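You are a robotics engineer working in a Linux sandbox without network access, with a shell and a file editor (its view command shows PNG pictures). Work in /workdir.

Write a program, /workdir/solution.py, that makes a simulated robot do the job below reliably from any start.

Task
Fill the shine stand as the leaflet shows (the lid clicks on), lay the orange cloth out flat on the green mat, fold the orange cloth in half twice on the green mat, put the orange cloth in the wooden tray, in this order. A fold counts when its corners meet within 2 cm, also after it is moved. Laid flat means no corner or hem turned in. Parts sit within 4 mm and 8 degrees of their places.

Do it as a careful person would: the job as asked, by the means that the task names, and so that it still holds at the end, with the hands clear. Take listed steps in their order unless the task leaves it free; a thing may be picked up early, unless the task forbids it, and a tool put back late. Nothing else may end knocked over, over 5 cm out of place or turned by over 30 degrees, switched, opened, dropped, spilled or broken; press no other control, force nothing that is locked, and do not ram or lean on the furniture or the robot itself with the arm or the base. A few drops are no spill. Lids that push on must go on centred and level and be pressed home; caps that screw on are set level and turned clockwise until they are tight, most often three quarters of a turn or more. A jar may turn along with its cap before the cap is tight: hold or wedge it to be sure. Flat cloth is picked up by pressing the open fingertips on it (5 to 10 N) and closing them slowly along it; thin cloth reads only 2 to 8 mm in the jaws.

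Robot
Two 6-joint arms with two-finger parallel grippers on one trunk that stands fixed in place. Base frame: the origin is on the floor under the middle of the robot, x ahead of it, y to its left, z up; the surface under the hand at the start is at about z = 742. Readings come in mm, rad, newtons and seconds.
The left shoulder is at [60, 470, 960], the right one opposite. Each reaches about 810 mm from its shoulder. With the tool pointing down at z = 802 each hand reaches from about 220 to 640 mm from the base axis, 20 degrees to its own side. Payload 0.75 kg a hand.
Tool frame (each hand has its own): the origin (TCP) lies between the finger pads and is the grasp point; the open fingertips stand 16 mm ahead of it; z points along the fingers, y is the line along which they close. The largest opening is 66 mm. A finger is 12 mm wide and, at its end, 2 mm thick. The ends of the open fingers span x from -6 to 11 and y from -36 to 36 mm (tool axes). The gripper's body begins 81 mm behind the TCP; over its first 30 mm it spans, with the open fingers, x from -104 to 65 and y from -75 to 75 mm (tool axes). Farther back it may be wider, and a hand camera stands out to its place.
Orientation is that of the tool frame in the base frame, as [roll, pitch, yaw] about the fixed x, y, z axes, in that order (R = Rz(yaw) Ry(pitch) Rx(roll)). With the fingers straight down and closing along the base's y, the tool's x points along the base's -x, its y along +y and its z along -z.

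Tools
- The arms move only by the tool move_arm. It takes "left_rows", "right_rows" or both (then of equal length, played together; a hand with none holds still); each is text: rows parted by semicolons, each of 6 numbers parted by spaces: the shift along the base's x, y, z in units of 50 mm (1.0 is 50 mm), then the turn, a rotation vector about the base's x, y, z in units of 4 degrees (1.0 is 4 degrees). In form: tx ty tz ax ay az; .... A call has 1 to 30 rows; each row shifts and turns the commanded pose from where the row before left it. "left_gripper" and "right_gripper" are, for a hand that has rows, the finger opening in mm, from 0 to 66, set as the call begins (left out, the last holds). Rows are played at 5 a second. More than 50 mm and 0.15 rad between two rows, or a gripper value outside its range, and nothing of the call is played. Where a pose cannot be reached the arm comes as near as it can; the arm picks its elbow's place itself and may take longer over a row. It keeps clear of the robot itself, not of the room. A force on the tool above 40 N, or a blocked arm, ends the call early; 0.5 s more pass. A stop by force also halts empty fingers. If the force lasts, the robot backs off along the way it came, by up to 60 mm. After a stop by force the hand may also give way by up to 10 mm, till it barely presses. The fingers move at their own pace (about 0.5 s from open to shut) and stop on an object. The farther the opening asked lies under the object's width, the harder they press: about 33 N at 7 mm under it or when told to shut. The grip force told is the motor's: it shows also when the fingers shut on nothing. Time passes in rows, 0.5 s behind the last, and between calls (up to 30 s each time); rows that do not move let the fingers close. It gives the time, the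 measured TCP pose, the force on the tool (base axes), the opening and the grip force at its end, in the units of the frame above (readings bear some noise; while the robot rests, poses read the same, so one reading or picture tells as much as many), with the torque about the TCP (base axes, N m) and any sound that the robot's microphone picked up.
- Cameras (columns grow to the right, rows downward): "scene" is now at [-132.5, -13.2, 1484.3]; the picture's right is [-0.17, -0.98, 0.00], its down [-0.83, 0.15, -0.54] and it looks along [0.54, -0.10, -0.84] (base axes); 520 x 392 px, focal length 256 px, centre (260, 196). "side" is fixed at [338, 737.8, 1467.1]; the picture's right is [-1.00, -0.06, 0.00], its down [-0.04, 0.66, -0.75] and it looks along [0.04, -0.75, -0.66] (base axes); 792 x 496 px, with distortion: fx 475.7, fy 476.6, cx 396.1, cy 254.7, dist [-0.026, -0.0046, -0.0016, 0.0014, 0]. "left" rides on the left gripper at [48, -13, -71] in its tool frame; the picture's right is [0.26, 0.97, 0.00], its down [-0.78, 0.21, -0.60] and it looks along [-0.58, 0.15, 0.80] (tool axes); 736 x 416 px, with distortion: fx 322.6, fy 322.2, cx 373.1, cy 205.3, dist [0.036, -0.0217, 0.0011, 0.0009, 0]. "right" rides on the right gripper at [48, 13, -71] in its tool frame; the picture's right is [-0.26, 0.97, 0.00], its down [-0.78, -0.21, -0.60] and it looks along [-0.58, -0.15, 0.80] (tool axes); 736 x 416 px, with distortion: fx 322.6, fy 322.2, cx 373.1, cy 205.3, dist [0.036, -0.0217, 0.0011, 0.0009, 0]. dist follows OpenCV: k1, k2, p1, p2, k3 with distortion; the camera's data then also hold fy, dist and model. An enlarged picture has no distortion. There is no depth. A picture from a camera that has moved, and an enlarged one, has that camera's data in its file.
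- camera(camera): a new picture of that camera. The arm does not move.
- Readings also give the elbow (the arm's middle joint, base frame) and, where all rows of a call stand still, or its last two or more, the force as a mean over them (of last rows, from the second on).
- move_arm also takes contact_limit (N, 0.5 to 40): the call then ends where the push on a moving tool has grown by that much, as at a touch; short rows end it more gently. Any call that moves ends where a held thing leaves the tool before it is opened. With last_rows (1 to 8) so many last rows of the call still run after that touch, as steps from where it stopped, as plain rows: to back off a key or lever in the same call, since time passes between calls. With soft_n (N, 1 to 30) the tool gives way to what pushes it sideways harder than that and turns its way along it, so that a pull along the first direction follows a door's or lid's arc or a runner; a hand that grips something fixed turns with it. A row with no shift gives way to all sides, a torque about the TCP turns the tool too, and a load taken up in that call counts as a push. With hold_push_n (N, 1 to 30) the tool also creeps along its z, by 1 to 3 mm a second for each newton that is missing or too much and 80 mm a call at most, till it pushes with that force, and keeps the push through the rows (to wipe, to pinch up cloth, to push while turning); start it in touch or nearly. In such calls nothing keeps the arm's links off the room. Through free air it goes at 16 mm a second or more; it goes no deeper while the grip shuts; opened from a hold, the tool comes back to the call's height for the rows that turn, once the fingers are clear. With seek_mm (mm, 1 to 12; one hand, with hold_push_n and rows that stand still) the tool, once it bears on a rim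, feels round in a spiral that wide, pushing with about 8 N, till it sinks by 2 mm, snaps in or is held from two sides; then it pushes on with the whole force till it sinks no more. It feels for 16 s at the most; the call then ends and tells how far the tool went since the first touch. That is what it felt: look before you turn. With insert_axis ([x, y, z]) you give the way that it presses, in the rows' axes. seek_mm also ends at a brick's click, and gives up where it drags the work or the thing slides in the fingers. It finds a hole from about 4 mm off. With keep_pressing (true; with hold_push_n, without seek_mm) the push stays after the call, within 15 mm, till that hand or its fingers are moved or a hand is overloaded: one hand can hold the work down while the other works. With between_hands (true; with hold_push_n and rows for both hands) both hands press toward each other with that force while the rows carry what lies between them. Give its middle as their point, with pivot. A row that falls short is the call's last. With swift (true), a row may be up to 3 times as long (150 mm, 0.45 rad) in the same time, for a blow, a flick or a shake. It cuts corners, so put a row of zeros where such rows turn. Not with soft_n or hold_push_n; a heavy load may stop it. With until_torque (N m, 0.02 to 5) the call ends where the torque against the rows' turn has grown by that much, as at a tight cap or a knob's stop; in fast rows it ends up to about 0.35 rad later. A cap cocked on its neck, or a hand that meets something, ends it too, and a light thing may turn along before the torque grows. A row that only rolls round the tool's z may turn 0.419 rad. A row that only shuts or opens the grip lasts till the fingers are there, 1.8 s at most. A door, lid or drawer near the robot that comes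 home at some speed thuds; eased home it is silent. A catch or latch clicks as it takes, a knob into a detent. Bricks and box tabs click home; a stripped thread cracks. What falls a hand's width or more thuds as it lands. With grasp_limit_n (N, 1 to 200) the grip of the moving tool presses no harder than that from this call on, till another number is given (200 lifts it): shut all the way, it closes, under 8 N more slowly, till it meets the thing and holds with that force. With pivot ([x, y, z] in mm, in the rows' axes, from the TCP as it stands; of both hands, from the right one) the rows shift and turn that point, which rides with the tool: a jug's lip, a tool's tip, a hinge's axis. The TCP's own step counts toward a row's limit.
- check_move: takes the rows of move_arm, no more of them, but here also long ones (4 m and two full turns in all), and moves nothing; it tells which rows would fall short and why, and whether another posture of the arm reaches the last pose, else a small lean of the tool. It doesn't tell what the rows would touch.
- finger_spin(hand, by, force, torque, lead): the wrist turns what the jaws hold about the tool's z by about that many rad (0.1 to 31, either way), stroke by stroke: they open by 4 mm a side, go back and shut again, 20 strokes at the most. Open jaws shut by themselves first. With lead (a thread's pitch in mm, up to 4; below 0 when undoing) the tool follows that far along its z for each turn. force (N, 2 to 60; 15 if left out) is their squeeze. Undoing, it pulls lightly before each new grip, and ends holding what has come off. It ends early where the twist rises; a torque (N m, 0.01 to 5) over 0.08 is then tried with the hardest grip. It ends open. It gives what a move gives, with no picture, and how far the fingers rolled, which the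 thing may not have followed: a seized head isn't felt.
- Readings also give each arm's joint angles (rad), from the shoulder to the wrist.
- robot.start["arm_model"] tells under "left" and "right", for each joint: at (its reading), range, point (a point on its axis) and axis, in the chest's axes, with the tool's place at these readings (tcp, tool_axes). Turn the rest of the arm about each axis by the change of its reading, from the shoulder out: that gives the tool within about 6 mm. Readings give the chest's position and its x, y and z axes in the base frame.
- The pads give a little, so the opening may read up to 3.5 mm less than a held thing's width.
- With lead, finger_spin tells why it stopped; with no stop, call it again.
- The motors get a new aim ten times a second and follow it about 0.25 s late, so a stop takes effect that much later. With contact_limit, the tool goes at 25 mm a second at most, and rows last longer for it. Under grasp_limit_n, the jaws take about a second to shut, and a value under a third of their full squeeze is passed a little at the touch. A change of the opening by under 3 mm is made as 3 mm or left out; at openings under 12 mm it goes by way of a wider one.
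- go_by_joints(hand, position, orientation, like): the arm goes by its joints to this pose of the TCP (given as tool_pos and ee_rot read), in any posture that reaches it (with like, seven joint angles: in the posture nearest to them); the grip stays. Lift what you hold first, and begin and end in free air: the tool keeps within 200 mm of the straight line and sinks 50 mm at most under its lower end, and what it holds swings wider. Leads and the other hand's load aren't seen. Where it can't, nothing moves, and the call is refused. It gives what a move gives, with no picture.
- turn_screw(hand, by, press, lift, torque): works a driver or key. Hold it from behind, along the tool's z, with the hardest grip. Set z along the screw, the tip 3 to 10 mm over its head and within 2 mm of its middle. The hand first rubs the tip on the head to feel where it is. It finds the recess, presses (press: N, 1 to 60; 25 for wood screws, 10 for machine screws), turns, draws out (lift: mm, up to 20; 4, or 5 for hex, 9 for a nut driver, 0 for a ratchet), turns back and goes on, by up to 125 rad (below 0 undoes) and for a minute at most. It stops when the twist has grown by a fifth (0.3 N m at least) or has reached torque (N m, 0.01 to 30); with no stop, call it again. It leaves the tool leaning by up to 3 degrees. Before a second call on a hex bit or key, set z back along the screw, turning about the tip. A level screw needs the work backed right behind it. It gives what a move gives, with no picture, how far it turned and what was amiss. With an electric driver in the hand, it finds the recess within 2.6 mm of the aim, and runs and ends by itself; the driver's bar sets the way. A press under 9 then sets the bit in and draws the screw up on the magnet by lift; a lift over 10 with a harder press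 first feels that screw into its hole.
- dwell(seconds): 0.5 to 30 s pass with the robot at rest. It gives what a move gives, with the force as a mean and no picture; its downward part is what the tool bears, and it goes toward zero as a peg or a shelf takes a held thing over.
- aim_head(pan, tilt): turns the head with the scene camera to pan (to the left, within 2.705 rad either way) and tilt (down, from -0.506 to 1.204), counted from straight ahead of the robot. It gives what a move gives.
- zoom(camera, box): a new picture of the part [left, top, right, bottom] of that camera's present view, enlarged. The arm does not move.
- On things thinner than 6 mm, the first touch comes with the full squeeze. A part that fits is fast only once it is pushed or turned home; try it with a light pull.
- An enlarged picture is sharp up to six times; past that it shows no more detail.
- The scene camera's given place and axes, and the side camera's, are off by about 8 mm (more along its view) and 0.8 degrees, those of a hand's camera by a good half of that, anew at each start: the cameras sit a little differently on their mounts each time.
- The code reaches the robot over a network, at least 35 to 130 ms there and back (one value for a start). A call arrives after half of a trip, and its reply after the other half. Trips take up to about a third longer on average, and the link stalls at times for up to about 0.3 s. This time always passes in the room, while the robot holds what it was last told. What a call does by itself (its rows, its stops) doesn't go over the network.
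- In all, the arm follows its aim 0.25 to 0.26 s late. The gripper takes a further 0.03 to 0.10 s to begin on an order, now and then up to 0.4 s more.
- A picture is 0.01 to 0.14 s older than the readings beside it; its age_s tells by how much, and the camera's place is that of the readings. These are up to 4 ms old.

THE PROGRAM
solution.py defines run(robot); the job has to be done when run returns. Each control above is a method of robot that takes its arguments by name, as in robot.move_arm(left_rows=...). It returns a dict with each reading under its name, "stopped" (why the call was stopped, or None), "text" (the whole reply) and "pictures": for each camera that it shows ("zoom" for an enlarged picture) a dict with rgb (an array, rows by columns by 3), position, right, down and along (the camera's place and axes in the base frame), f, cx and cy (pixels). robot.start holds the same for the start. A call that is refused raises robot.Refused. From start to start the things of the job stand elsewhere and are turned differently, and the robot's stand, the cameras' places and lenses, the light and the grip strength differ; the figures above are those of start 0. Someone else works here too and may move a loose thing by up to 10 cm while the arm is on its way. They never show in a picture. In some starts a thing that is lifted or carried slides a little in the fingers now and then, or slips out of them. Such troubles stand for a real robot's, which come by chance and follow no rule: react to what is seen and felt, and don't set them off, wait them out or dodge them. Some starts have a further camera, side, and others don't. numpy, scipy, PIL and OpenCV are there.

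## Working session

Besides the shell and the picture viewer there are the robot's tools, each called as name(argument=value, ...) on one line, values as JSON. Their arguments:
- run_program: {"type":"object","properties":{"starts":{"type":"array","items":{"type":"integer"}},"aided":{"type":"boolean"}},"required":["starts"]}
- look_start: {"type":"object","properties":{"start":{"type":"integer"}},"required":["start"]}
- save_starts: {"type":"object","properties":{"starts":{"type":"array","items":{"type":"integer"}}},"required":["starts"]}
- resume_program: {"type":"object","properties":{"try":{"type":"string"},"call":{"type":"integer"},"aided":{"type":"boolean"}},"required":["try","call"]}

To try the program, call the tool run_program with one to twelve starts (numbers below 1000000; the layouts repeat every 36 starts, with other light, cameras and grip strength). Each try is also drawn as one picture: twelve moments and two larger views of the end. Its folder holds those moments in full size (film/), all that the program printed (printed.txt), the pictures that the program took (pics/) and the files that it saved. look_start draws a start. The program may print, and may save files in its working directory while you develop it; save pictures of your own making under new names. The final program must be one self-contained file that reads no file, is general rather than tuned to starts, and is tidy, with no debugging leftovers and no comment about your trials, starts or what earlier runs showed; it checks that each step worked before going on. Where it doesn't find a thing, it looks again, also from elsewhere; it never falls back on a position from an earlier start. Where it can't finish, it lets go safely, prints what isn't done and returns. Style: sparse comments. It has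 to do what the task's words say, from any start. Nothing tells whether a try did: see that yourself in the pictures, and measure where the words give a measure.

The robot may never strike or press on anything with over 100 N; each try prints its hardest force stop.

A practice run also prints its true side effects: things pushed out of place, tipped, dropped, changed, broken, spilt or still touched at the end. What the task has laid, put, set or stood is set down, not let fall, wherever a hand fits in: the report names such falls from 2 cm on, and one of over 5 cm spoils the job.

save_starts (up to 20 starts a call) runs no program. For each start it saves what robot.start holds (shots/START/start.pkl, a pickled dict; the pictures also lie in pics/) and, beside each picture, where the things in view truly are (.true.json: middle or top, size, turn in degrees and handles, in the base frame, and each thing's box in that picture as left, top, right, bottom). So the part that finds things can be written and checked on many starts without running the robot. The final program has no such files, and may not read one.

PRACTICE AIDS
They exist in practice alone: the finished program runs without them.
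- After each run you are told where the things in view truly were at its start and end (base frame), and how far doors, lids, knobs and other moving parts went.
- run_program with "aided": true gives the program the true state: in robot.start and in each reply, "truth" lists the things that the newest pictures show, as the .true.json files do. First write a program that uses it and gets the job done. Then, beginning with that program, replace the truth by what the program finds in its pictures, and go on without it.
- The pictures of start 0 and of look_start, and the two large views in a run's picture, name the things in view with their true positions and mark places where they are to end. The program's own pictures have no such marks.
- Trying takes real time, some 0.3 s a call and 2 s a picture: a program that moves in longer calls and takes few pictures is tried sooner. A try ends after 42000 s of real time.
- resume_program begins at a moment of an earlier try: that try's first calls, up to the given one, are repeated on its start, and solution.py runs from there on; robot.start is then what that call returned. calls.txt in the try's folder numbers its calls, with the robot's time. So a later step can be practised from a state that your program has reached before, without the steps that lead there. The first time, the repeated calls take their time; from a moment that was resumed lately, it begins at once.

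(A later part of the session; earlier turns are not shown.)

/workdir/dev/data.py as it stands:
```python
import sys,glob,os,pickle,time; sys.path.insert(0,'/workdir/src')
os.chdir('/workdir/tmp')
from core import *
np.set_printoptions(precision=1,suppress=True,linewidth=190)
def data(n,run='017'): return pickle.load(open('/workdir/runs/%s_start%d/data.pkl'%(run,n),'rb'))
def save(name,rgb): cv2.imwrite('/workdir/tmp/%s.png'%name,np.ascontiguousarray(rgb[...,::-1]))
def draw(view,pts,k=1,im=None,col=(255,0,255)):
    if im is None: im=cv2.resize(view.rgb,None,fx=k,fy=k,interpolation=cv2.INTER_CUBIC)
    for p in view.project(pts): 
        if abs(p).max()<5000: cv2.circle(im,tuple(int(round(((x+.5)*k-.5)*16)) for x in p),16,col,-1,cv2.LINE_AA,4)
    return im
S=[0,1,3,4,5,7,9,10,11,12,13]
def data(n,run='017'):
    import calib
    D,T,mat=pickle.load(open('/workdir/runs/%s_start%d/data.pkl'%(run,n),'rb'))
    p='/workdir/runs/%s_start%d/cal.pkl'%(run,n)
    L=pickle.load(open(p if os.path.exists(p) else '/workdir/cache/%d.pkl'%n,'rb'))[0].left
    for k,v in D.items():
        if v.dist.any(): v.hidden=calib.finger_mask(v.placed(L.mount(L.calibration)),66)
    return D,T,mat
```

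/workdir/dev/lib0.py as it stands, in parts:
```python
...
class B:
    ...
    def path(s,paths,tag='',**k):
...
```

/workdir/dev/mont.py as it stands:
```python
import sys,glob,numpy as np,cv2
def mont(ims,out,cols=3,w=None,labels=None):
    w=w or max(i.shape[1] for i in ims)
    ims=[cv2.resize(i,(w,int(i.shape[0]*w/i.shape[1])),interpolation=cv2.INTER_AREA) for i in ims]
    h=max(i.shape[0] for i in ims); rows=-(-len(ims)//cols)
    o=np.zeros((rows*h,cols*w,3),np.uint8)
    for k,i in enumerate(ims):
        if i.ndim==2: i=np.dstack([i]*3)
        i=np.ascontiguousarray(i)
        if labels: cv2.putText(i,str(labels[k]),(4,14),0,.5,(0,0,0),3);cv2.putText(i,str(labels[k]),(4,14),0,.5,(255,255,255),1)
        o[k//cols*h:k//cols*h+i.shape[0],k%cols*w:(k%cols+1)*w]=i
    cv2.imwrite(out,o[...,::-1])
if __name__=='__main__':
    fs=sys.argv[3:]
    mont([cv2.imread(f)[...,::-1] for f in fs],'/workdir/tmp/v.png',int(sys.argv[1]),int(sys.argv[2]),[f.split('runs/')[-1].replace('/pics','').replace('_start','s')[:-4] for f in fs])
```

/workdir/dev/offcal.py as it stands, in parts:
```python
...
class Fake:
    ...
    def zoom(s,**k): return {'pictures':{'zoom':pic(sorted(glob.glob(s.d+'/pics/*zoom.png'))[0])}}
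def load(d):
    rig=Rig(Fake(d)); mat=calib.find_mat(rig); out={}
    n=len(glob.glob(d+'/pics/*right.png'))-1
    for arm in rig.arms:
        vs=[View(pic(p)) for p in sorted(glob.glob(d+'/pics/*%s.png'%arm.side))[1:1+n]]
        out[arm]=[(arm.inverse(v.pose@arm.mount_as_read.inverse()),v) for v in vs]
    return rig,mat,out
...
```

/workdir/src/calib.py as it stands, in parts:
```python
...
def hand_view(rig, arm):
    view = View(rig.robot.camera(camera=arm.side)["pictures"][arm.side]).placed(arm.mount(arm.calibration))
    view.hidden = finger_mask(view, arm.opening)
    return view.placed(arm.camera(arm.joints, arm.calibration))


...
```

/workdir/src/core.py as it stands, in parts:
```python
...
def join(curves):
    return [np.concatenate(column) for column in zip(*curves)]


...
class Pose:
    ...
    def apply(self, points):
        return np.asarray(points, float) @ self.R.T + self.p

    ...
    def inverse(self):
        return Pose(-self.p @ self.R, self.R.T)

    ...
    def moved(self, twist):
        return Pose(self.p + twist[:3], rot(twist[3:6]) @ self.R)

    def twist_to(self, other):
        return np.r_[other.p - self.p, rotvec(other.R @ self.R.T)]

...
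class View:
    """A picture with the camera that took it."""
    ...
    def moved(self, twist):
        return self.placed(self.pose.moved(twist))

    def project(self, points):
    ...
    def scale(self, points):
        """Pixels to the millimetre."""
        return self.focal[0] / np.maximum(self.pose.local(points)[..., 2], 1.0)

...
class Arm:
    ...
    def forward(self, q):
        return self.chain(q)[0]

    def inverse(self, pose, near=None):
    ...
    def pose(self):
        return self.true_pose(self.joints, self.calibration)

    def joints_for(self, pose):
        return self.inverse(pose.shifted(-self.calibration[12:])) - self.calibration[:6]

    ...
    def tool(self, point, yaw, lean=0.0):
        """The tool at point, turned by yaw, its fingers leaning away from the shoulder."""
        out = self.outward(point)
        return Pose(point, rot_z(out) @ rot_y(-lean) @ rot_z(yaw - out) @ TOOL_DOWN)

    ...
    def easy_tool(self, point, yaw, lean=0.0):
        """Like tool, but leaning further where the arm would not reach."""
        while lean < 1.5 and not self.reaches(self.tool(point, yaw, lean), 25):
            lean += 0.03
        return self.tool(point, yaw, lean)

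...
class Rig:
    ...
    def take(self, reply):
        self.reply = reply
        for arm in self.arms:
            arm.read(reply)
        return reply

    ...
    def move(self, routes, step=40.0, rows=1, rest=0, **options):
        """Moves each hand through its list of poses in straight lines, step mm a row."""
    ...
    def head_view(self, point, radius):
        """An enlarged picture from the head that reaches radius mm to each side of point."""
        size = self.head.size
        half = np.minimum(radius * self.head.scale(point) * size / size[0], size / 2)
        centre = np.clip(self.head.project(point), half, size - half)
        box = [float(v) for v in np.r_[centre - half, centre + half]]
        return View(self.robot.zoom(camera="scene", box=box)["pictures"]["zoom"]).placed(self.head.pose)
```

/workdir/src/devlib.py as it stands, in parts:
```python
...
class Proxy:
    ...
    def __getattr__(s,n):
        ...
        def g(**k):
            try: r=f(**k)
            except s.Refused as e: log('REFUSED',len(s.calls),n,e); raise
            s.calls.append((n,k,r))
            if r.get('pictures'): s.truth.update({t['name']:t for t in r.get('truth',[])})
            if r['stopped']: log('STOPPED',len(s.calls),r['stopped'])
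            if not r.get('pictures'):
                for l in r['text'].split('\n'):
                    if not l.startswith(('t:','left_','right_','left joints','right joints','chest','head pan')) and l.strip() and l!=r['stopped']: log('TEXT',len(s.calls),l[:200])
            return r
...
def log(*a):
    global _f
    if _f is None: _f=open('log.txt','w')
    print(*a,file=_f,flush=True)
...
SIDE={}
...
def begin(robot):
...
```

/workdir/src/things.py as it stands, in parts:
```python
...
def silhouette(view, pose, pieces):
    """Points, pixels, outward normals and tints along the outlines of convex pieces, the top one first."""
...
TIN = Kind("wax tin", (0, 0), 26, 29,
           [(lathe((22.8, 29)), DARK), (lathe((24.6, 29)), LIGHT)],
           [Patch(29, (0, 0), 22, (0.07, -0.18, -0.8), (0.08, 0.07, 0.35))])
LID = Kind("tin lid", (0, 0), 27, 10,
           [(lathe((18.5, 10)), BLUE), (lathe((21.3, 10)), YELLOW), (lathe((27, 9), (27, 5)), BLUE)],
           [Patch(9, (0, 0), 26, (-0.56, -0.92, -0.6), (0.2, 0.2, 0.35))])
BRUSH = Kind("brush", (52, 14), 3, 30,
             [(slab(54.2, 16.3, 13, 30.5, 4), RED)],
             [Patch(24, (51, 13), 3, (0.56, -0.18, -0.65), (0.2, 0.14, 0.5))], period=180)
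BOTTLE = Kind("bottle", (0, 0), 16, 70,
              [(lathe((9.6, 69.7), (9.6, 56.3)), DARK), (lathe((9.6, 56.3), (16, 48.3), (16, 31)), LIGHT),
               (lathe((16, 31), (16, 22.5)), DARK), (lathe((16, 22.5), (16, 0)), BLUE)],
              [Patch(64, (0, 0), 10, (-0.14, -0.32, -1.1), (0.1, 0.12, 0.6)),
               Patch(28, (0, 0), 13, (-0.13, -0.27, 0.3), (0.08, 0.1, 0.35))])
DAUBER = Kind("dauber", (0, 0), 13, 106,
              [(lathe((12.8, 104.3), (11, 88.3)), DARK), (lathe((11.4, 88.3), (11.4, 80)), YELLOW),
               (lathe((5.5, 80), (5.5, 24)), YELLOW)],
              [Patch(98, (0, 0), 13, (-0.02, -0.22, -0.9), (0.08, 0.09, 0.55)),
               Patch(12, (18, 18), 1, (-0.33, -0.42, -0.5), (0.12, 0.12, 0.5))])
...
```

run_program(starts=[0,12], aided=true)

```text
start 0: the program ran to its end; ended at 189 s after 137 calls; force stops 4, the hardest at 55 N; side effects: none; picture: runs/019_start0/film.png
truly, at the start (base frame, mm): small wax tin middle [300.0, 303.0, 754.0], turned -103.0 degrees; white lotion bottle middle [324.0, 372.0, 775.0], turned -62.0 degrees; red shine brush middle [318.0, 179.0, 755.0], turned 57.0 degrees; dauber middle [405.0, 330.0, 797.0], turned -90.0 degrees; blue tin lid middle [480.0, 353.0, 745.0], turned -23.0 degrees; orange cloth middle [514.0, -100.0, 753.0], its own corners [[633.0, -42.0, 745.0], [636.0, -200.0, 743.0], [414.0, -211.0, 743.0], [396.0, 55.0, 743.0]], 52% lying open; green mat top [495.0, -100.0, 742.0], turned -90.0 degrees; wooden tray top [465.0, -450.0, 745.0], turned -90.0 degrees; steel shank middle [355.0, 450.0, 762.0], turned 0.0 degrees
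truly, at the end (base frame, mm): small wax tin middle [433.0, 292.0, 772.0], turned -161.0 degrees; white lotion bottle middle [495.0, 181.0, 783.0], turned -75.0 degrees; red shine brush middle [399.0, 213.0, 755.0], turned 46.0 degrees; dauber middle [619.0, 134.0, 760.0], turned -113.0 degrees; blue tin lid middle [427.0, 301.0, 764.0], turned -125.0 degrees; orange cloth middle [514.0, -100.0, 753.0], its own corners [[633.0, -42.0, 745.0], [636.0, -200.0, 743.0], [414.0, -211.0, 743.0], [396.0, 55.0, 743.0]], 52% lying open; green mat top [495.0, -100.0, 742.0], turned -90.0 degrees; wooden tray top [465.0, -450.0, 745.0], turned -90.0 degrees; steel shank middle [355.0, 450.0, 762.0], turned 0.0 degrees; pale heel lift middle [355.0, 541.0, 763.0], turned -90.0 degrees; dark heel lift middle [355.0, 636.0, 763.0], turned -90.0 degrees; cork filler middle [460.0, 450.0, 762.0], turned 0.0 degrees; dark heel lift middle [460.0, 541.0, 763.0], turned -90.0 degrees; wooden tray middle [465.0, -450.0, 753.0], turned -90.0 degrees; pale heel lift middle [460.0, 636.0, 763.0], turned -90.0 degrees; steel toe plate middle [566.0, 538.0, 761.0], turned -90.0 degrees

start 12: the program ran to its end; ended at 223 s after 150 calls; force stops 0; side effects: none; picture: runs/019_start12/film.png
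truly, at the start (base frame, mm): small wax tin middle [349.0, 92.0, 754.0], turned -71.0 degrees; white lotion bottle middle [372.0, 274.0, 775.0], turned 178.0 degrees; red shine brush middle [445.0, 120.0, 755.0], turned -109.0 degrees; dauber middle [455.0, 230.0, 797.0], turned -90.0 degrees; blue tin lid middle [451.0, 293.0, 745.0], turned 69.0 degrees; orange cloth middle [505.0, -187.0, 753.0], its own corners [[593.0, -87.0, 744.0], [657.0, -232.0, 743.0], [455.0, -328.0, 743.0], [330.0, -96.0, 743.0]], 52% lying open; green mat top [545.0, -200.0, 742.0], turned -90.0 degrees; wooden tray top [515.0, -550.0, 745.0], turned -90.0 degrees; wooden tray middle [515.0, -550.0, 753.0], turned -90.0 degrees; steel shank middle [405.0, 350.0, 762.0], turned 0.0 degrees
truly, at the end (base frame, mm): small wax tin middle [547.0, 175.0, 762.0], turned -41.0 degrees; white lotion bottle middle [546.0, 80.0, 783.0], turned 162.0 degrees; red shine brush middle [607.0, 150.0, 763.0], turned 90.0 degrees; dauber middle [640.0, 66.0, 762.0], turned -96.0 degrees; blue tin lid middle [462.0, 293.0, 745.0], turned 82.0 degrees; orange cloth middle [505.0, -187.0, 753.0], its own corners [[593.0, -87.0, 744.0], [657.0, -232.0, 743.0], [455.0, -328.0, 743.0], [330.0, -96.0, 743.0]], 52% lying open; green mat top [545.0, -200.0, 742.0], turned -90.0 degrees; wooden tray top [515.0, -550.0, 745.0], turned -90.0 degrees; pale heel lift middle [405.0, 441.0, 763.0], turned -90.0 degrees; dark heel lift middle [405.0, 536.0, 763.0], turned -90.0 degrees; steel shank middle [405.0, 350.0, 762.0], turned 0.0 degrees; dark heel lift middle [510.0, 441.0, 763.0], turned -90.0 degrees; pale heel lift middle [510.0, 536.0, 763.0], turned -90.0 degrees; wooden tray middle [515.0, -550.0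, 753.0], turned -90.0 degrees; cork filler middle [510.0, 350.0, 762.0], turned 0.0 degrees; steel toe plate middle [616.0, 438.0, 761.0], turned -90.0 degrees
```

```bash
cd /workdir && cat runs/019_*/log.txt | sed 's/, /,/g' | cut -c1-170
```

```text
stand 0.8152753108348135 [ 25.6 325.5  -2. ] [0.3 0.2 0. ] [array([-0.1, 0.1, 0. ]),array([ 0.1,-0.1, 0. ])]
plan wax tin 16.6 [  0.  -60.  -14.5]
  near 0.38 [-0.2  0.1  0. ] ('true-est',[-0.1,-0.6,-0.5],'tilt',0)
  down 18 ('l',[0.6,1.1,0.8],'F',[0.7,-1.1,2.2],'o',65.9)
  shut 19 ('l',[1.4,2.3,0.1],'F',[0.2,0.5,0.0],'o',51.1)
  in hand 0.7 [ 0.8 -0.1 -0.9] [0.2 0.6 0. ] stand [0.5 0.1 0. ]
  truth ('true-est',[0.2,-0.5,-1.2],'tilt',0)
  over 27 ('l',[0.7,1.5,0.3],'F',[2.4,0.1,1.5],'o',51.1)
  rim 28 ('l',[-1.1,-0.5,0.4],'F',[1.4,0.1,1.1],'o',51.1)
  seated 29 ('l',[-1.4,-0.2,1.2],'F',[-1.6,1.3,7.5],'o',51.1)
  placed 0.69 [-1.1 -0.5  0. ] ('true-est',[-1.1,-0.5,-0.5],'tilt',0)
plan tin lid 6.7 [ -8.  75. -15.]
  near 0.87 [0.8 0.8 0. ] ('true-est',[0.1,-0.2,0.0],'tilt',0)
  down 41 ('l',[-0.7,-1.0,-0.6],'F',[-0.9,0.2,2.6],'o',65.9)
  shut 42 ('l',[-0.4,-1.1,-1.2],'F',[3.3,0.7,7.6],'o',53.0)
  in hand 0.82 [-0.2  0.3  1.2] [ 0. -1. -0.] stand [0.2 0.1 0. ]
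  truth ('true-est',[-0.3,-0.8,0.8],'tilt',0)
  over 50 ('l',[0.1,0.1,0.6],'F',[-1.9,1.8,-1.5],'o',52.6)
  rim 51 ('l',[2.2,-1.0,0.9],'F',[-2.0,1.7,4.7],'o',52.6)
  seated 52 ('l',[1.1,0.0,0.8],'F',[1.8,0.3,9.7],'o',52.6)
  pressed 53 ('l',[0.9,0.1,0.5],'F',[1.9,0.0,15.0],'o',52.6)
  pressed 54 ('l',[-3.1,1.6,-10.6],'F',[6.0,-0.7,9.6],'o',52.6)
  pressed 55 ('l',[-3.1,1.8,-10.8],'F',[3.2,-1.1,16.7],'o',51.1)
  placed 0.77 [1.4 0.2 0. ] ('true-est',[1.0,-1.0,2.0],'tilt',0)
plan brush 7.0 [ -16.  -122.8  -89.5]
  near 0.0 [0. 0. 0.] ('true-est',[65.5,26.3,0.0],'tilt',0)
  down 68 ('l',[-3.8,-6.4,1.2],'F',[0.1,-0.6,0.9],'o',47.2)
  shut 69 ('l',[-1.5,1.6,-3.6],'F',[-1.0,2.1,0.4],'o',5.9)
  in hand 0.0 [0. 0. 0.] [0. 0. 0.] stand [0.4 0.2 0. ]
  truth ('true-est',[-152.8,-40.9,-22.2],'tilt',0)
  over 76 ('l',[0.1,-0.2,0.4],'F',[-2.2,1.8,-1.1],'o',0.0)
  rim 77 ('l',[-1.4,1.1,-2.4],'F',[-4.5,3.1,1.3],'o',0.0)
  seated 78 ('l',[-1.1,0.6,-3.9],'F',[0.5,-0.6,1.9],'o',0.0)
  placed 0.0 [0. 0. 0.] ('true-est',[-155.9,-37.5,-8.0],'tilt',0)
STOPPED 83 stopped in row 2 (left hand): the force on the tool passed its limit at 55 N (the readings are from after the stop); the commanded pose is now the measured one
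TEXT 83 stops so far: 1,the hardest at 55 N
TEXT 84 stops so far: 1,the hardest at 55 N
plan bottle 16.8 [  0.  -15.  -29.5]
STOPPED 86 stopped in row 4 (left hand): the force on the tool passed its limit at 48 N (the readings are from after the stop); the commanded pose is now the measured one
TEXT 86 stops so far: 2,the hardest at 55 N
TEXT 87 stops so far: 2,the hardest at 55 N
  near 0.0 [0. 0. 0.] ('true-est',[-0.3,0.2,0.0],'tilt',0)
STOPPED 89 stopped in row 3 (left hand): the force on the tool passed its limit at 51 N (the readings are from after the stop); the commanded pose is now the measured one
TEXT 89 stops so far: 3,the hardest at 55 N
TEXT 90 stops so far: 3,the hardest at 55 N
TEXT 91 stops so far: 3,the hardest at 55 N
TEXT 92 stops so far: 3,the hardest at 55 N
STOPPED 93 stopped in row 6 (left hand): the force on the tool passed its limit at 48 N (the readings are from after the stop); the commanded pose is now the measured one
TEXT 93 stops so far: 4,the hardest at 55 N
TEXT 94 stops so far: 4,the hardest at 55 N
  down 94 ('l',[0.0,0.0,0.0],'F',[-1.1,-0.2,-2.6],'o',30.4)
TEXT 95 stops so far: 4,the hardest at 55 N
  shut 95 ('l',[6.1,-1.3,10.4],'F',[-3.3,2.7,24.6],'o',30.0)
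TEXT 96 stops so far: 4,the hardest at 55 N
TEXT 97 stops so far: 4,the hardest at 55 N
  in hand 0.96 [-3.   0.4  0.3] [0.2 0.2 0. ] stand [0.2 0.1 0. ]
  truth ('true-est',[-0.8,-1.0,0.4],'tilt',0)
TEXT 99 stops so far: 4,the hardest at 55 N
TEXT 100 stops so far: 4,the hardest at 55 N
TEXT 101 stops so far: 4,the hardest at 55 N
TEXT 102 stops so far: 4,the hardest at 55 N
TEXT 103 stops so far: 4,the hardest at 55 N
  over 103 ('l',[-0.3,0.0,-1.2],'F',[3.7,-2.1,-0.7],'o',29.6)
TEXT 104 stops so far: 4,the hardest at 55 N
  rim 104 ('l',[-0.5,-0.1,-0.1],'F',[0.7,-0.7,1.8],'o',29.6)
TEXT 105 stops so far: 4,the hardest at 55 N
  seated 105 ('l',[-0.7,1.2,-0.8],'F',[3.0,-1.5,9.7],'o',29.6)
TEXT 107 stops so far: 4,the hardest at 55 N
TEXT 108 stops so far: 4,the hardest at 55 N
  placed 0.88 [-1.1  1.   0. ] ('true-est',[-1.3,0.6,0.0],'tilt',0)
TEXT 110 stops so far: 4,the hardest at 55 N
plan dauber 15.7 [  8.  -15.  -29.5]
TEXT 112 stops so far: 4,the hardest at 55 N
  near 0.76 [0.3 0.4 0. ] ('true-est',[-0.2,-0.5,0.0],'tilt',0)
TEXT 114 stops so far: 4,the hardest at 55 N
TEXT 115 stops so far: 4,the hardest at 55 N
TEXT 116 stops so far: 4,the hardest at 55 N
  down 116 ('l',[0.1,1.0,-0.1],'F',[1.2,0.0,1.9],'o',38.6)
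TEXT 117 stops so far: 4,the hardest at 55 N
  shut 117 ('l',[-0.3,1.0,-1.5],'F',[0.4,-0.7,2.3],'o',22.6)
TEXT 118 stops so far: 4,the hardest at 55 N
TEXT 119 stops so far: 4,the hardest at 55 N
  in hand 0.5 [ 0.5 -0.1 -0.1] [ 1.3  6.5 -0. ] stand [0.5 0.4 0. ]
  truth ('true-est',[3.6,-1.9,-0.6],'tilt',1)
TEXT 121 stops so far: 4,the hardest at 55 N
TEXT 122 stops so far: 4,the hardest at 55 N
TEXT 123 stops so far: 4,the hardest at 55 N
TEXT 124 stops so far: 4,the hardest at 55 N
TEXT 125 stops so far: 4,the hardest at 55 N
  over 125 ('l',[0.0,-0.3,-0.9],'F',[3.3,-2.0,-1.3],'o',22.6)
TEXT 126 stops so far: 4,the hardest at 55 N
  rim 126 ('l',[2.9,-1.9,2.2],'F',[4.8,-2.2,8.9],'o',22.6)
TEXT 127 stops so far: 4,the hardest at 55 N
  stir 127 ('l',[0.4,-0.3,2.0],'F',[7.8,-6.1,1.7],'o',22.6)
TEXT 128 stops so far: 4,the hardest at 55 N
  stir 128 ('l',[0.5,-0.2,1.8],'F',[8.4,-5.2,0.2],'o',22.6)
TEXT 129 stops so far: 4,the hardest at 55 N
  stir 129 ('l',[0.5,-0.2,1.6],'F',[7.6,-5.6,0.3],'o',22.6)
TEXT 130 stops so far: 4,the hardest at 55 N
  stir 130 ('l',[1.9,-0.7,1.4],'F',[7.4,-4.8,0.6],'o',22.6)
TEXT 131 stops so far: 4,the hardest at 55 N
  seated 131 ('l',[6.2,-1.4,15.2],'F',[-0.7,-0.1,15.1],'o',22.6)
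TEXT 133 stops so far: 4,the hardest at 55 N
TEXT 134 stops so far: 4,the hardest at 55 N
  placed 0.0 [0. 0. 0.] ('true-est',[62.8,-24.9,-51.0],'tilt',96)
TEXT 136 stops so far: 4,the hardest at 55 N
left 7 7 [0.25,0.38,0.21,0.17,0.18,0.12,0.17] [0.6,0.5,0.2,-0.5,-0.3,-0.1,0.1,0.4,-0.5,0.3,-1.2,0.7,0.4,-0.6,1.4] 65 0.22
right 7 7 [0.31,0.1,0.09,0.19,0.09,0.13,0.17] [-0.6,0.4,-0.6,0.6,0.7,-0.4,0.1,-0.4,1.0,-0.3,-0.6,-0.1,0.5,-0.7,0.2] 62 0.33
state cal at call 28
stand 0.8294573643410853 [ 25.7 325.3  -2. ] [0.3 0.2 0. ] [array([-0., 0., 0.]),array([ 0. ,-0.1, 0. ])]
plan wax tin 16.8 [  0.  -60.  -30.2]
  near 0.4 [-0.7  1.1  0. ] ('true-est',[0.4,-1.2,-0.5],'tilt',0)
  down 40 ('l',[0.7,0.4,0.3],'F',[0.7,-1.3,2.0],'o',65.9)
  shut 41 ('l',[0.9,0.2,0.1],'F',[0.3,-1.8,5.7],'o',51.0)
  in hand 0.71 [ 1.8 -0.1 -1. ] [0.5 0.  0. ] stand [-0.5  0.2  0. ]
  truth ('true-est',[0.8,-0.8,-1.2],'tilt',0)
  over 49 ('l',[1.1,-1.5,1.3],'F',[3.1,-2.0,-3.3],'o',51.0)
  rim 50 ('l',[-0.9,0.4,-2.6],'F',[-2.9,2.4,0.9],'o',51.0)
  seated 51 ('l',[-0.3,0.1,0.2],'F',[-5.0,1.9,6.4],'o',51.0)
  placed 0.73 [ 0.2 -0.1  0. ] ('true-est',[0.7,-0.4,-0.5],'tilt',0)
plan tin lid 6.0 [  8. -45. -30.]
  near 0.79 [0.1 0.6 0. ] ('true-est',[0.3,-0.1,0.0],'tilt',0)
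  down 62 ('l',[1.6,0.6,7.4],'F',[-7.9,3.0,19.0],'o',65.4)
  shut 63 ('l',[5.7,4.0,7.3],'F',[-4.2,3.6,20.8],'o',50.6)
STOPPED 64 stopped in row 2 (left hand): the held thing left the tool; the commanded pose is now the measured one
  in hand 0.45 [ 1.5  1.5 24.6] [-0.2 -7.8 -0. ] stand [-0.5  0.1  0. ]
  truth ('true-est',[-86.6,119.0,-19.5],'tilt',0)
  over 72 ('l',[-2.4,0.3,-3.3],'F',[-7.3,5.3,0.4],'o',0.0)
  rim 73 ('l',[0.1,-0.4,-2.2],'F',[-0.8,-0.6,2.0],'o',0.0)
  seated 74 ('l',[-1.6,1.0,-6.9],'F',[-1.6,0.8,1.0],'o',0.0)
  pressed 75 ('l',[-5.5,3.6,-17.2],'F',[0.1,-0.3,0.7],'o',0.0)
  pressed 76 ('l',[-10.4,6.6,-26.1],'F',[-0.5,-0.1,7.5],'o',0.0)
  pressed 77 ('l',[-10.3,6.7,-26.1],'F',[-2.0,0.8,13.5],'o',0.0)
  placed 0.22 [-1.3  1.8  0. ] ('true-est',[-83.9,118.2,-29.0],'tilt',0)
plan brush -5.2 [ 34.   70.  -90.2]
  near 0.69 [0.1 0.4 0. ] ('true-est',[0.0,-0.9,0.0],'tilt',0)
  down 88 ('l',[-1.0,0.5,-2.1],'F',[-4.3,6.6,1.6],'o',46.6)
  shut 89 ('l',[-0.1,-0.4,-2.2],'F',[-1.5,2.0,1.5],'o',34.1)
  in hand 0.8 [ 1.1 -0.  -0.5] [-3.2 -0.5  2.1] stand [-1.2 -7.9  0. ]
  truth ('true-est',[-1.0,-1.8,0.1],'tilt',1)
  over 97 ('l',[0.1,-0.5,0.0],'F',[0.8,-0.7,1.5],'o',34.1)
  rim 98 ('l',[0.9,-0.6,1.4],'F',[-9.3,5.1,4.2],'o',34.1)
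  stir 99 ('l',[0.5,1.4,-2.1],'F',[12.4,-4.0,-3.6],'o',34.1)
  seated 100 ('l',[0.3,1.6,0.6],'F',[-6.1,2.8,6.1],'o',34.1)
  placed 0.78 [ 0.8 -0.1  0. ] ('true-est',[0.7,-0.3,0.0],'tilt',0)
plan bottle 14.5 [ 16.  -30.  -45.2]
  near 0.94 [-0.4  0.6  0. ] ('true-est',[0.4,-0.9,0.0],'tilt',0)
  down 112 ('l',[2.1,-1.5,1.1],'F',[0.5,-0.8,2.3],'o',46.1)
  shut 113 ('l',[1.7,-0.2,0.4],'F',[2.0,-1.6,2.4],'o',29.8)
  in hand 0.94 [-0.3  0.3 -0.5] [ 0.3  0.3 -0. ] stand [-0.3  0.3  0. ]
  truth ('true-est',[-0.9,-0.2,1.1],'tilt',1)
  over 118 ('l',[0.3,0.3,1.0],'F',[8.1,-6.4,-1.7],'o',29.8)
  rim 119 ('l',[-1.0,1.0,-4.5],'F',[-4.6,4.7,1.4],'o',29.8)
  seated 120 ('l',[0.2,-0.2,-0.7],'F',[2.8,-0.5,8.9],'o',29.8)
  placed 0.94 [-0.1  0.2  0. ] ('true-est',[-0.4,-0.2,0.0],'tilt',0)
plan dauber 9.8 [ 34.  -45.  -30.2]
  near 0.52 [0.9 1.  0. ] ('true-est',[-0.9,-1.1,0.0],'tilt',0)
  down 130 ('l',[1.3,1.2,1.5],'F',[1.3,-1.2,2.6],'o',40.3)
  shut 131 ('l',[1.1,1.2,-0.4],'F',[-1.2,0.5,5.0],'o',22.7)
  in hand 0.88 [ 0.4  0.4 -1.3] [ 0.4 -2.8 -0.2] stand [0. 0. 0.]
  truth ('true-est',[-1.4,-0.1,-0.9],'tilt',0)
  over 138 ('l',[-0.6,0.1,0.0],'F',[9.9,-8.2,-1.0],'o',22.7)
  rim 139 ('l',[1.6,-0.7,2.7],'F',[2.4,-1.7,6.5],'o',22.7)
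  stir 140 ('l',[0.0,-0.3,2.9],'F',[10.2,-8.3,0.7],'o',22.7)
  stir 141 ('l',[0.9,-0.8,2.4],'F',[10.0,-8.2,1.5],'o',22.7)
  stir 142 ('l',[0.3,-0.7,2.3],'F',[11.1,-8.1,1.0],'o',22.7)
  stir 143 ('l',[-0.2,-0.5,1.6],'F',[10.1,-7.9,-0.2],'o',22.7)
  seated 144 ('l',[6.1,-3.3,16.4],'F',[7.7,-5.2,14.3],'o',22.7)
  placed 0.0 [0. 0. 0.] ('true-est',[33.7,6.8,-49.0],'tilt',101)
```

```bash
cd /workdir && cp runs/019_start12/cal.pkl cache/12.pkl; sed -i "s/'chest','head pan'))/'chest','head pan','stops so far'))/" src/devlib.py; ls runs/019_start0/pics runs/019_start12/pics | grep png | tr '\n' ' '; cd dev; python3 - <<'E'
from data import *
from fill import *
K={k.name:k for k in (TIN,LID,BRUSH,BOTTLE,DAUBER)}
i=0
for n,names in ((0,('dauber held','tin lid held','tin lid placed','wax tin near')),(12,('dauber held','tin lid near','brush held','wax tin held'))):
  for nm in names:
    a=pickle.load(open(glob.glob('/workdir/runs/019_start%d/k*%s.pkl'%(n,nm))[0],'rb')); v=a[0]; k=K[nm.rsplit(' ',1)[0]]
    p=a[1]@a[3]@a[2].inverse() if len(a)>2 else a[1]
    save('g%d'%i,draw(v,p.apply(silhouette(v,p,k.pieces)[0]))[:,120:620]); i+=1
E
cd ..; python3 dev/mont.py 4 400 tmp/g[0-7].png
```

```text
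000_left.png 000_right.png 000_scene.png 000_side.png 006_zoom.png 007_side.png 008_zoom.png 010_left.png 013_left.png 014_zoom.png 017_left.png 027_left.png 036_zoom.png 040_left.png 042_zoom.png 045_left.png 054_left.png 069_zoom.png 072_left.png 075_zoom.png 078_left.png 087_left.png 096_zoom.png 099_left.png 102_zoom.png 106_left.png 118_left.png 127_zoom.png 130_left.png 132_zoom.png 135_left.png 143_left.png 157_zoom.png 160_left.png 162_zoom.png 000_left.png 000_right.png 000_scene.png 000_side.png 006_scene.png 007_zoom.png 009_left.png 010_right.png 013_left.png 014_right.png 016_left.png 017_right.png 020_left.png 021_right.png 023_left.png 024_right.png 027_left.png 028_right.png 030_left.png 031_right.png 034_side.png 035_zoom.png 037_left.png 040_left.png 041_zoom.png 044_left.png 052_left.png 062_zoom.png 065_left.png 068_zoom.png 071_left.png 080_left.png 095_zoom.png 098_left.png 101_zoom.png 104_left.png 112_left.png 121_zoom.png 124_left.png 127_zoom.png 129_left.png 138_left.png 144_zoom.png 147_left.png 150_zoom.png 152_left.png 159_left.png 171_zoom.png 175_left.png 177_zoom.png 
```

View /workdir/tmp/v.png

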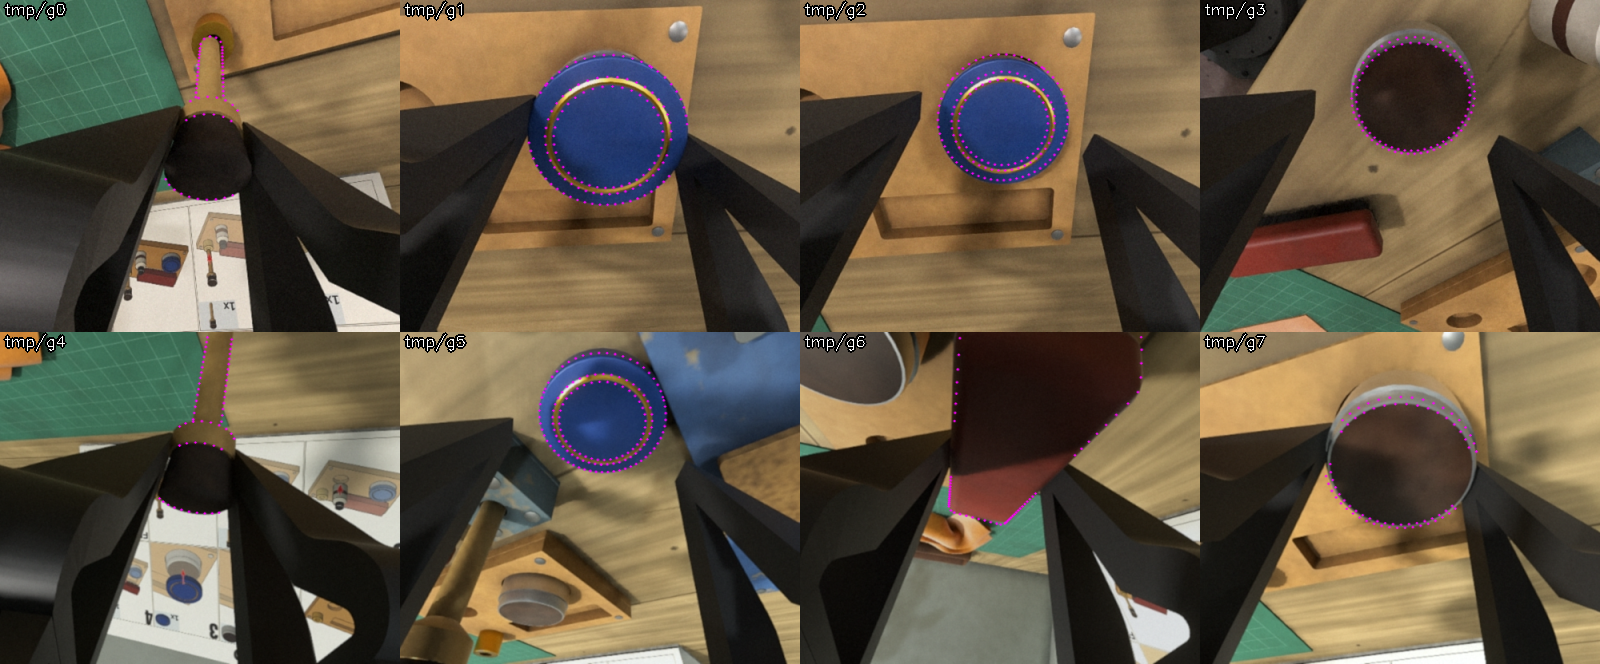

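```bash
cd /workdir && cp solution.py dev/fill019.py && cat > solution.py <<'E'
import sys; sys.path.insert(0,'/workdir/src')
from fill import *
def run(robot):
    rig,mat=begin(robot); L=rig.left; g=L.tool(mat.apply([0,330,130]),-.5)
    rig.move({L:[g]},rest=2); q0=L.joints_for(g)
    def cmd(qs,tag):
        rows=[]
        for q in qs:
            t=L.command.twist_to(L.forward(q)); L.command=L.command.moved(t); rows.append(" ".join("%.5f"%v for v in np.r_[t[:3]/50,np.degrees(t[3:])/4]))
        t=rig.reply['t']; rig.take(rig.robot.move_arm(left_rows=';'.join(rows)))
        log(tag,'%.1f'%(rig.reply['t']-t),'q-c',((L.joints-qs[-1])*1e3).round(1),'q',((L.joints-q0)*1e3).round(1),(L.pose.p-g.p).round(1))
    c=L.inverse(L.command); log(L.lead*1e3)
    for k in range(4): cmd([c],'zero')
    c=q0+L.lead.mean(0); d=np.array([3.3,11.5,12,5,5,9])/1e3
    for k in range(5): cmd([c+d*a*(-1)**i for i,a in enumerate(np.linspace(1.8,.6,12))]+[c],'fast')
    for k in range(5): cmd([c+d*a*(-1)**i for i,a in enumerate(np.linspace(1.5,.6,8)) for _ in (0,1)]+[c],'slow')
    for a in np.arange(.6,2.1,.15): cmd([c+d*a],'creep')
E
```

```text
(no output)
```

run_program(starts=[0], aided=true)

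```text
start 0: the program ran to its end; ended at 57 s after 31 calls; force stops 0; side effects: none; picture: runs/020_start0/film.png
truly, at the start (base frame, mm): small wax tin middle [300.0, 303.0, 754.0], turned -103.0 degrees; white lotion bottle middle [324.0, 372.0, 775.0], turned -62.0 degrees; red shine brush middle [318.0, 179.0, 755.0], turned 57.0 degrees; dauber middle [405.0, 330.0, 797.0], turned -90.0 degrees; blue tin lid middle [480.0, 353.0, 745.0], turned -23.0 degrees; orange cloth middle [514.0, -100.0, 753.0], its own corners [[633.0, -42.0, 745.0], [636.0, -200.0, 743.0], [414.0, -211.0, 743.0], [396.0, 55.0, 743.0]], 52% lying open; green mat top [495.0, -100.0, 742.0], turned -90.0 degrees; wooden tray top [465.0, -450.0, 745.0], turned -90.0 degrees; steel shank middle [355.0, 450.0, 762.0], turned 0.0 degrees
truly, at the end (base frame, mm): small wax tin middle [300.0, 303.0, 754.0], turned -103.0 degrees; white lotion bottle middle [324.0, 372.0, 775.0], turned -62.0 degrees; red shine brush middle [318.0, 179.0, 755.0], turned 57.0 degrees; dauber middle [405.0, 330.0, 797.0], turned -90.0 degrees; blue tin lid middle [480.0, 353.0, 745.0], turned -23.0 degrees; orange cloth middle [514.0, -100.0, 753.0], its own corners [[633.0, -42.0, 745.0], [636.0, -200.0, 743.0], [414.0, -211.0, 743.0], [396.0, 55.0, 743.0]], 52% lying open; green mat top [495.0, -100.0, 742.0], turned -90.0 degrees; wooden tray top [465.0, -450.0, 745.0], turned -90.0 degrees; cork filler middle [460.0, 450.0, 762.0], turned 0.0 degrees; steel shank middle [355.0, 450.0, 762.0], turned 0.0 degrees; dark heel lift middle [460.0, 541.0, 763.0], turned -90.0 degrees; steel toe plate middle [566.0, 538.0, 761.0], turned -90.0 degrees; wooden tray middle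 [465.0, -450.0, 753.0], turned -90.0 degrees; pale heel lift middle [355.0, 541.0, 763.0], turned -90.0 degrees; leaflet middle [831.0, 83.0, 873.0], turned -91.0 degrees; pale heel lift middle [460.0, 636.0, 763.0], turned -90.0 degrees
```

```bash
cd /workdir && cat runs/020_*/log.txt; python3 dev/mont.py 3 520 runs/019_start0/pics/{069,096,157}_zoom.png runs/019_start12/pics/{121,171}_zoom.png runs/019_start0/pics/102_zoom.png
```

```text
[[ -5.6 -27.  -14.3   0.3  -7.9  -7.8]
 [  2.8 -12.4  -2.    3.2   0.7   4.9]]
zero 0.8 q-c [-0.5 14.8  5.9 -2.8  6.9 10. ] q [  4.    4.  -11.9   0.1  11.2   4. ] [-0.1 -2.2  1.4]
zero 0.8 q-c [-0.4 15.3  5.1 -2.9  7.3  8.2] q [  4.1   4.5 -12.8   0.   11.6   2.1] [ 0.  -2.3  1.4]
zero 0.8 q-c [-0.3 15.3  4.6 -2.9  7.7  8.4] q [  4.3   4.5 -13.2   0.   12.    2.3] [ 0.  -2.4  1.5]
zero 0.8 q-c [-0.2 14.4  6.2 -2.8  5.   8.3] q [  4.3   3.6 -11.6   0.1   9.3   2.3] [ 0.1 -2.5  1.5]
fast 3.2 q-c [ 3.4 26.4  6.8  0.6 -2.3  1.6] q [ 2.   6.7 -1.4  2.3 -6.   0.2] [ 0.2 -1.7 -3. ]
fast 3.2 q-c [ 3.1 25.5  0.4 -3.4 -0.3  1.6] q [ 1.7  5.8 -7.7 -1.6 -4.   0.1] [ 2.  -1.7 -0.8]
fast 3.3 q-c [ 2.  25.4  3.6 -2.6  0.7  1.2] q [ 0.6  5.7 -4.6 -0.8 -2.9 -0.2] [ 1.2 -0.8 -1.6]
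fast 3.4 q-c [ 1.  23.3 13.9 -1.7 -4.4  1.9] q [-0.4  3.6  5.7  0.1 -8.   0.4] [-0.3  0.4 -3.4]
fast 3.3 q-c [ 0.8 23.6  8.3  2.6 -0.9 -0.5] q [-0.6  3.9  0.1  4.3 -4.5 -2. ] [ 0.2 -0.7 -2. ]
slow 4.0 q-c [ 0.8 18.3  4.8 -3.2  0.5  2.2] q [-0.6 -1.4 -3.3 -1.5 -3.1  0.7] [ 1.8 -0.3  1.7]
slow 4.0 q-c [-1.5 22.5  7.8 -4.5  0.3  6.3] q [-2.9  2.8 -0.4 -2.8 -3.3  4.8] [ 1.4  1.5 -1.3]
slow 4.0 q-c [ 0.1 26.   6.1 -1.7 -2.3 -2. ] q [-1.3  6.3 -2.1  0.1 -5.9 -3.5] [ 1.4 -0.  -2.6]
slow 4.0 q-c [ 0.4 25.4  1.3 -1.1 -3.   1.1] q [-1.   5.7 -6.9  0.6 -6.6 -0.3] [ 2.7 -1.  -0.9]
slow 4.0 q-c [ 1.  29.4 -8.6 -3.3  2.9 -0.5] q [ -0.4   9.7 -16.7  -1.6  -0.8  -2. ] [ 4.  -1.6 -0.1]
creep 0.7 q-c [-1.2 22.5 -7.  -4.7  2.2 -1.6] q [-0.6  9.7 -7.9  0.   1.5  2.3] [ 1.2 -0.3 -2.6]
creep 0.9 q-c [-2.6 20.7 -5.  -1.5  2.9 -3. ] q [-1.5  9.6 -4.2  4.   3.   2.3] [-0.2  0.1 -3.7]
creep 0.7 q-c [-2.4 19.2  0.6 -2.6  1.5 -3.6] q [-0.9  9.8  3.3  3.6  2.4  3.1] [-2.2  0.9 -5.8]
creep 0.8 q-c [-2.6 17.1 -0.3 -3.4  0.2 -4.6] q [-0.5  9.5  4.2  3.6  1.8  3.4] [-2.4  0.8 -5.9]
creep 0.8 q-c [-2.3 14.8 -0.9 -2.8  1.8  1.5] q [ 0.3  8.9  5.4  5.   4.1 10.9] [-3.4  0.6 -6. ]
creep 0.8 q-c [-2.7 13.  -1.9 -3.5  0.3  0.2] q [ 0.4  8.8  6.2  5.   3.4 10.9] [-3.5  0.6 -6.2]
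creep 0.8 q-c [-2.9 10.9  1.8 -0.3 -1.4 -2. ] q [ 0.7  8.5 11.7  9.   2.4 10. ] [-5.2  0.5 -7.5]
creep 0.8 q-c [-2.8 10.5  0.3  0.1 -1.7 -1.1] q [ 1.3  9.8 12.  10.1  2.9 12.3] [-5.7  0.2 -8.2]
creep 0.8 q-c [-1.9  9.8  2.2 -1.7 -4.2 -0.8] q [ 2.7 10.8 15.6  9.1  1.1 14. ] [-6.7  0.1 -9.7]
creep 0.8 q-c [-2.3  9.6  0.2 -2.5 -4.4 -2. ] q [ 2.7 12.3 15.5  9.   1.8 14.1] [ -6.9   0.2 -10.5]
```

View /workdir/tmp/v.png

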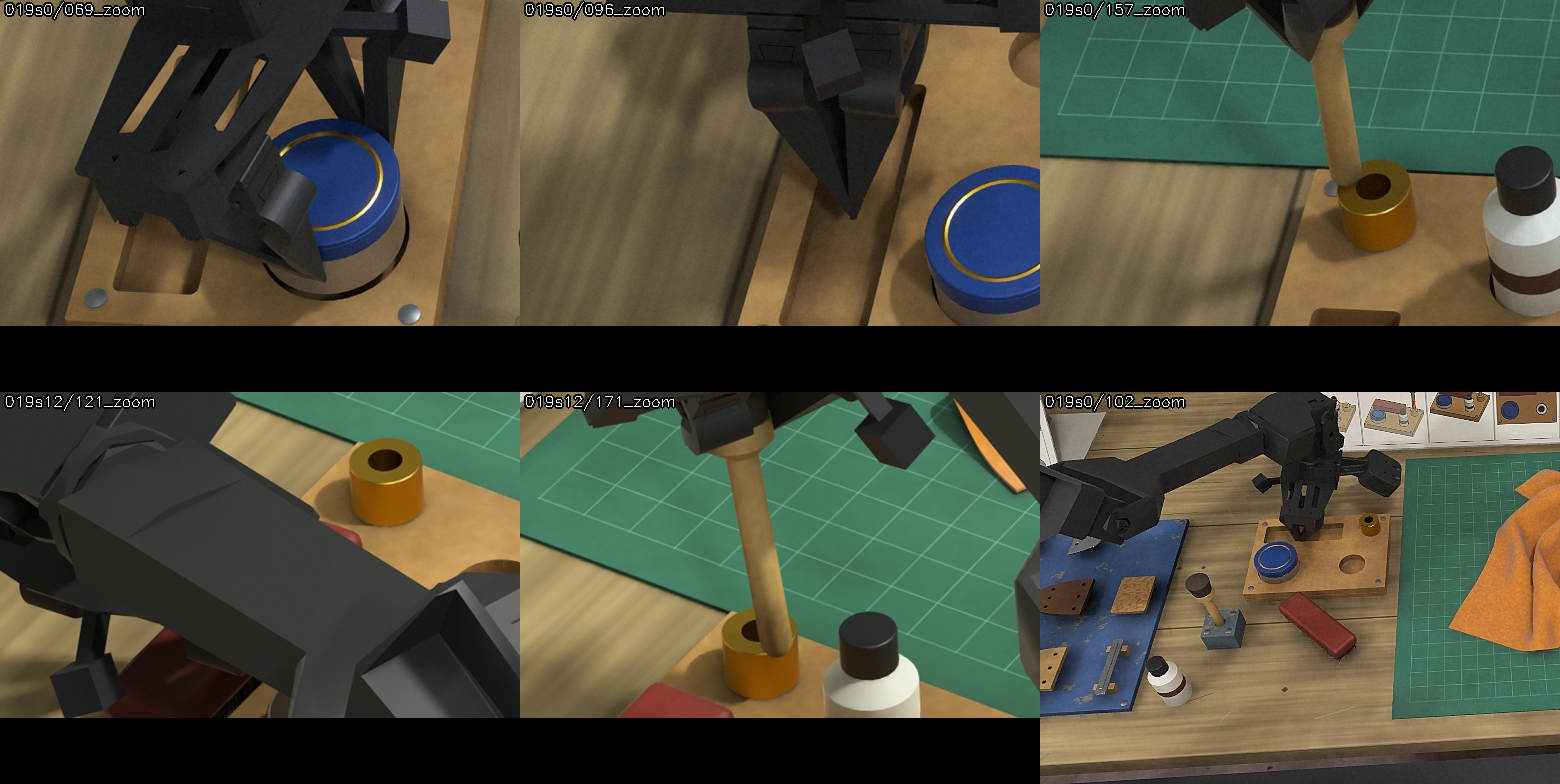

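```bash
cd /workdir
cat > solution.py <<'E'
import sys; sys.path.insert(0,'/workdir/src')
from fill import *
def run(robot):
    rig,mat=begin(robot); L,R=rig.arms; D=[]; P=mat.apply([-90,120,130])
    v=SIDE['side']; c=v.project(mat.p); h=300*v.scale(mat.p)*np.array([1,.63])
    def sz(c,h): return View(rig.robot.zoom(camera='side',box=[float(x) for x in np.r_[c-h,c+h]])['pictures']['zoom'])
    rig.move({R:[R.tool(mat.apply([-90,-170,130]),np.radians(90),.3)]})
    for y in range(-200,130,30):
        rig.move({L:[L.easy_tool(P,np.radians(y))]},rest=3,grip=66)
        D.append((L.pose,rig.head_view(P+70*UP,200),hand_view(rig,R)))
    pickle.dump(D,open('data.pkl','wb'))
E
```

```text
(no output)
```

run_program(starts=[11], aided=true)

```text
start 11: the program ran to its end; ended at 40 s after 41 calls; force stops 0; side effects: none; picture: runs/021_start11/film.png
truly, at the start (base frame, mm): small wax tin middle [325.0, 147.0, 754.0], turned -152.0 degrees; white lotion bottle middle [306.0, 364.0, 775.0], turned -131.0 degrees; red shine brush middle [414.0, 207.0, 755.0], turned -83.0 degrees; dauber middle [405.0, 330.0, 797.0], turned -90.0 degrees; blue tin lid middle [334.0, 255.0, 745.0], turned 135.0 degrees; orange cloth middle [540.0, -94.0, 752.0], its own corners [[645.0, -12.0, 744.0], [682.0, -166.0, 743.0], [461.0, -225.0, 743.0], [384.0, 28.0, 743.0]], 53% lying open; green mat top [495.0, -100.0, 742.0], turned -90.0 degrees; wooden tray top [465.0, -450.0, 745.0], turned -90.0 degrees; steel shank middle [355.0, 450.0, 762.0], turned 0.0 degrees; cork filler middle [460.0, 450.0, 762.0], turned 0.0 degrees; pale heel lift middle [355.0, 541.0, 763.0], turned -90.0 degrees; dark heel lift middle [460.0, 541.0, 763.0], turned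 -90.0 degrees
truly, at the end (base frame, mm): small wax tin middle [325.0, 147.0, 754.0], turned -152.0 degrees; white lotion bottle middle [306.0, 364.0, 775.0], turned -131.0 degrees; red shine brush middle [414.0, 207.0, 755.0], turned -83.0 degrees; dauber middle [405.0, 330.0, 797.0], turned -90.0 degrees; blue tin lid middle [334.0, 255.0, 745.0], turned 135.0 degrees; orange cloth middle [540.0, -94.0, 752.0], its own corners [[645.0, -12.0, 744.0], [682.0, -166.0, 743.0], [461.0, -225.0, 743.0], [384.0, 28.0, 743.0]], 53% lying open; green mat top [495.0, -100.0, 742.0], turned -90.0 degrees; wooden tray top [465.0, -450.0, 745.0], turned -90.0 degrees; wooden tray middle [465.0, -450.0, 753.0], turned -90.0 degrees; leaflet middle [829.0, 100.0, 873.0], turned -90.0 degrees; steel shank middle [355.0, 450.0, 762.0], turned 0.0 degrees; cork filler middle [460.0, 450.0, 762.0], turned 0.0 degrees
```

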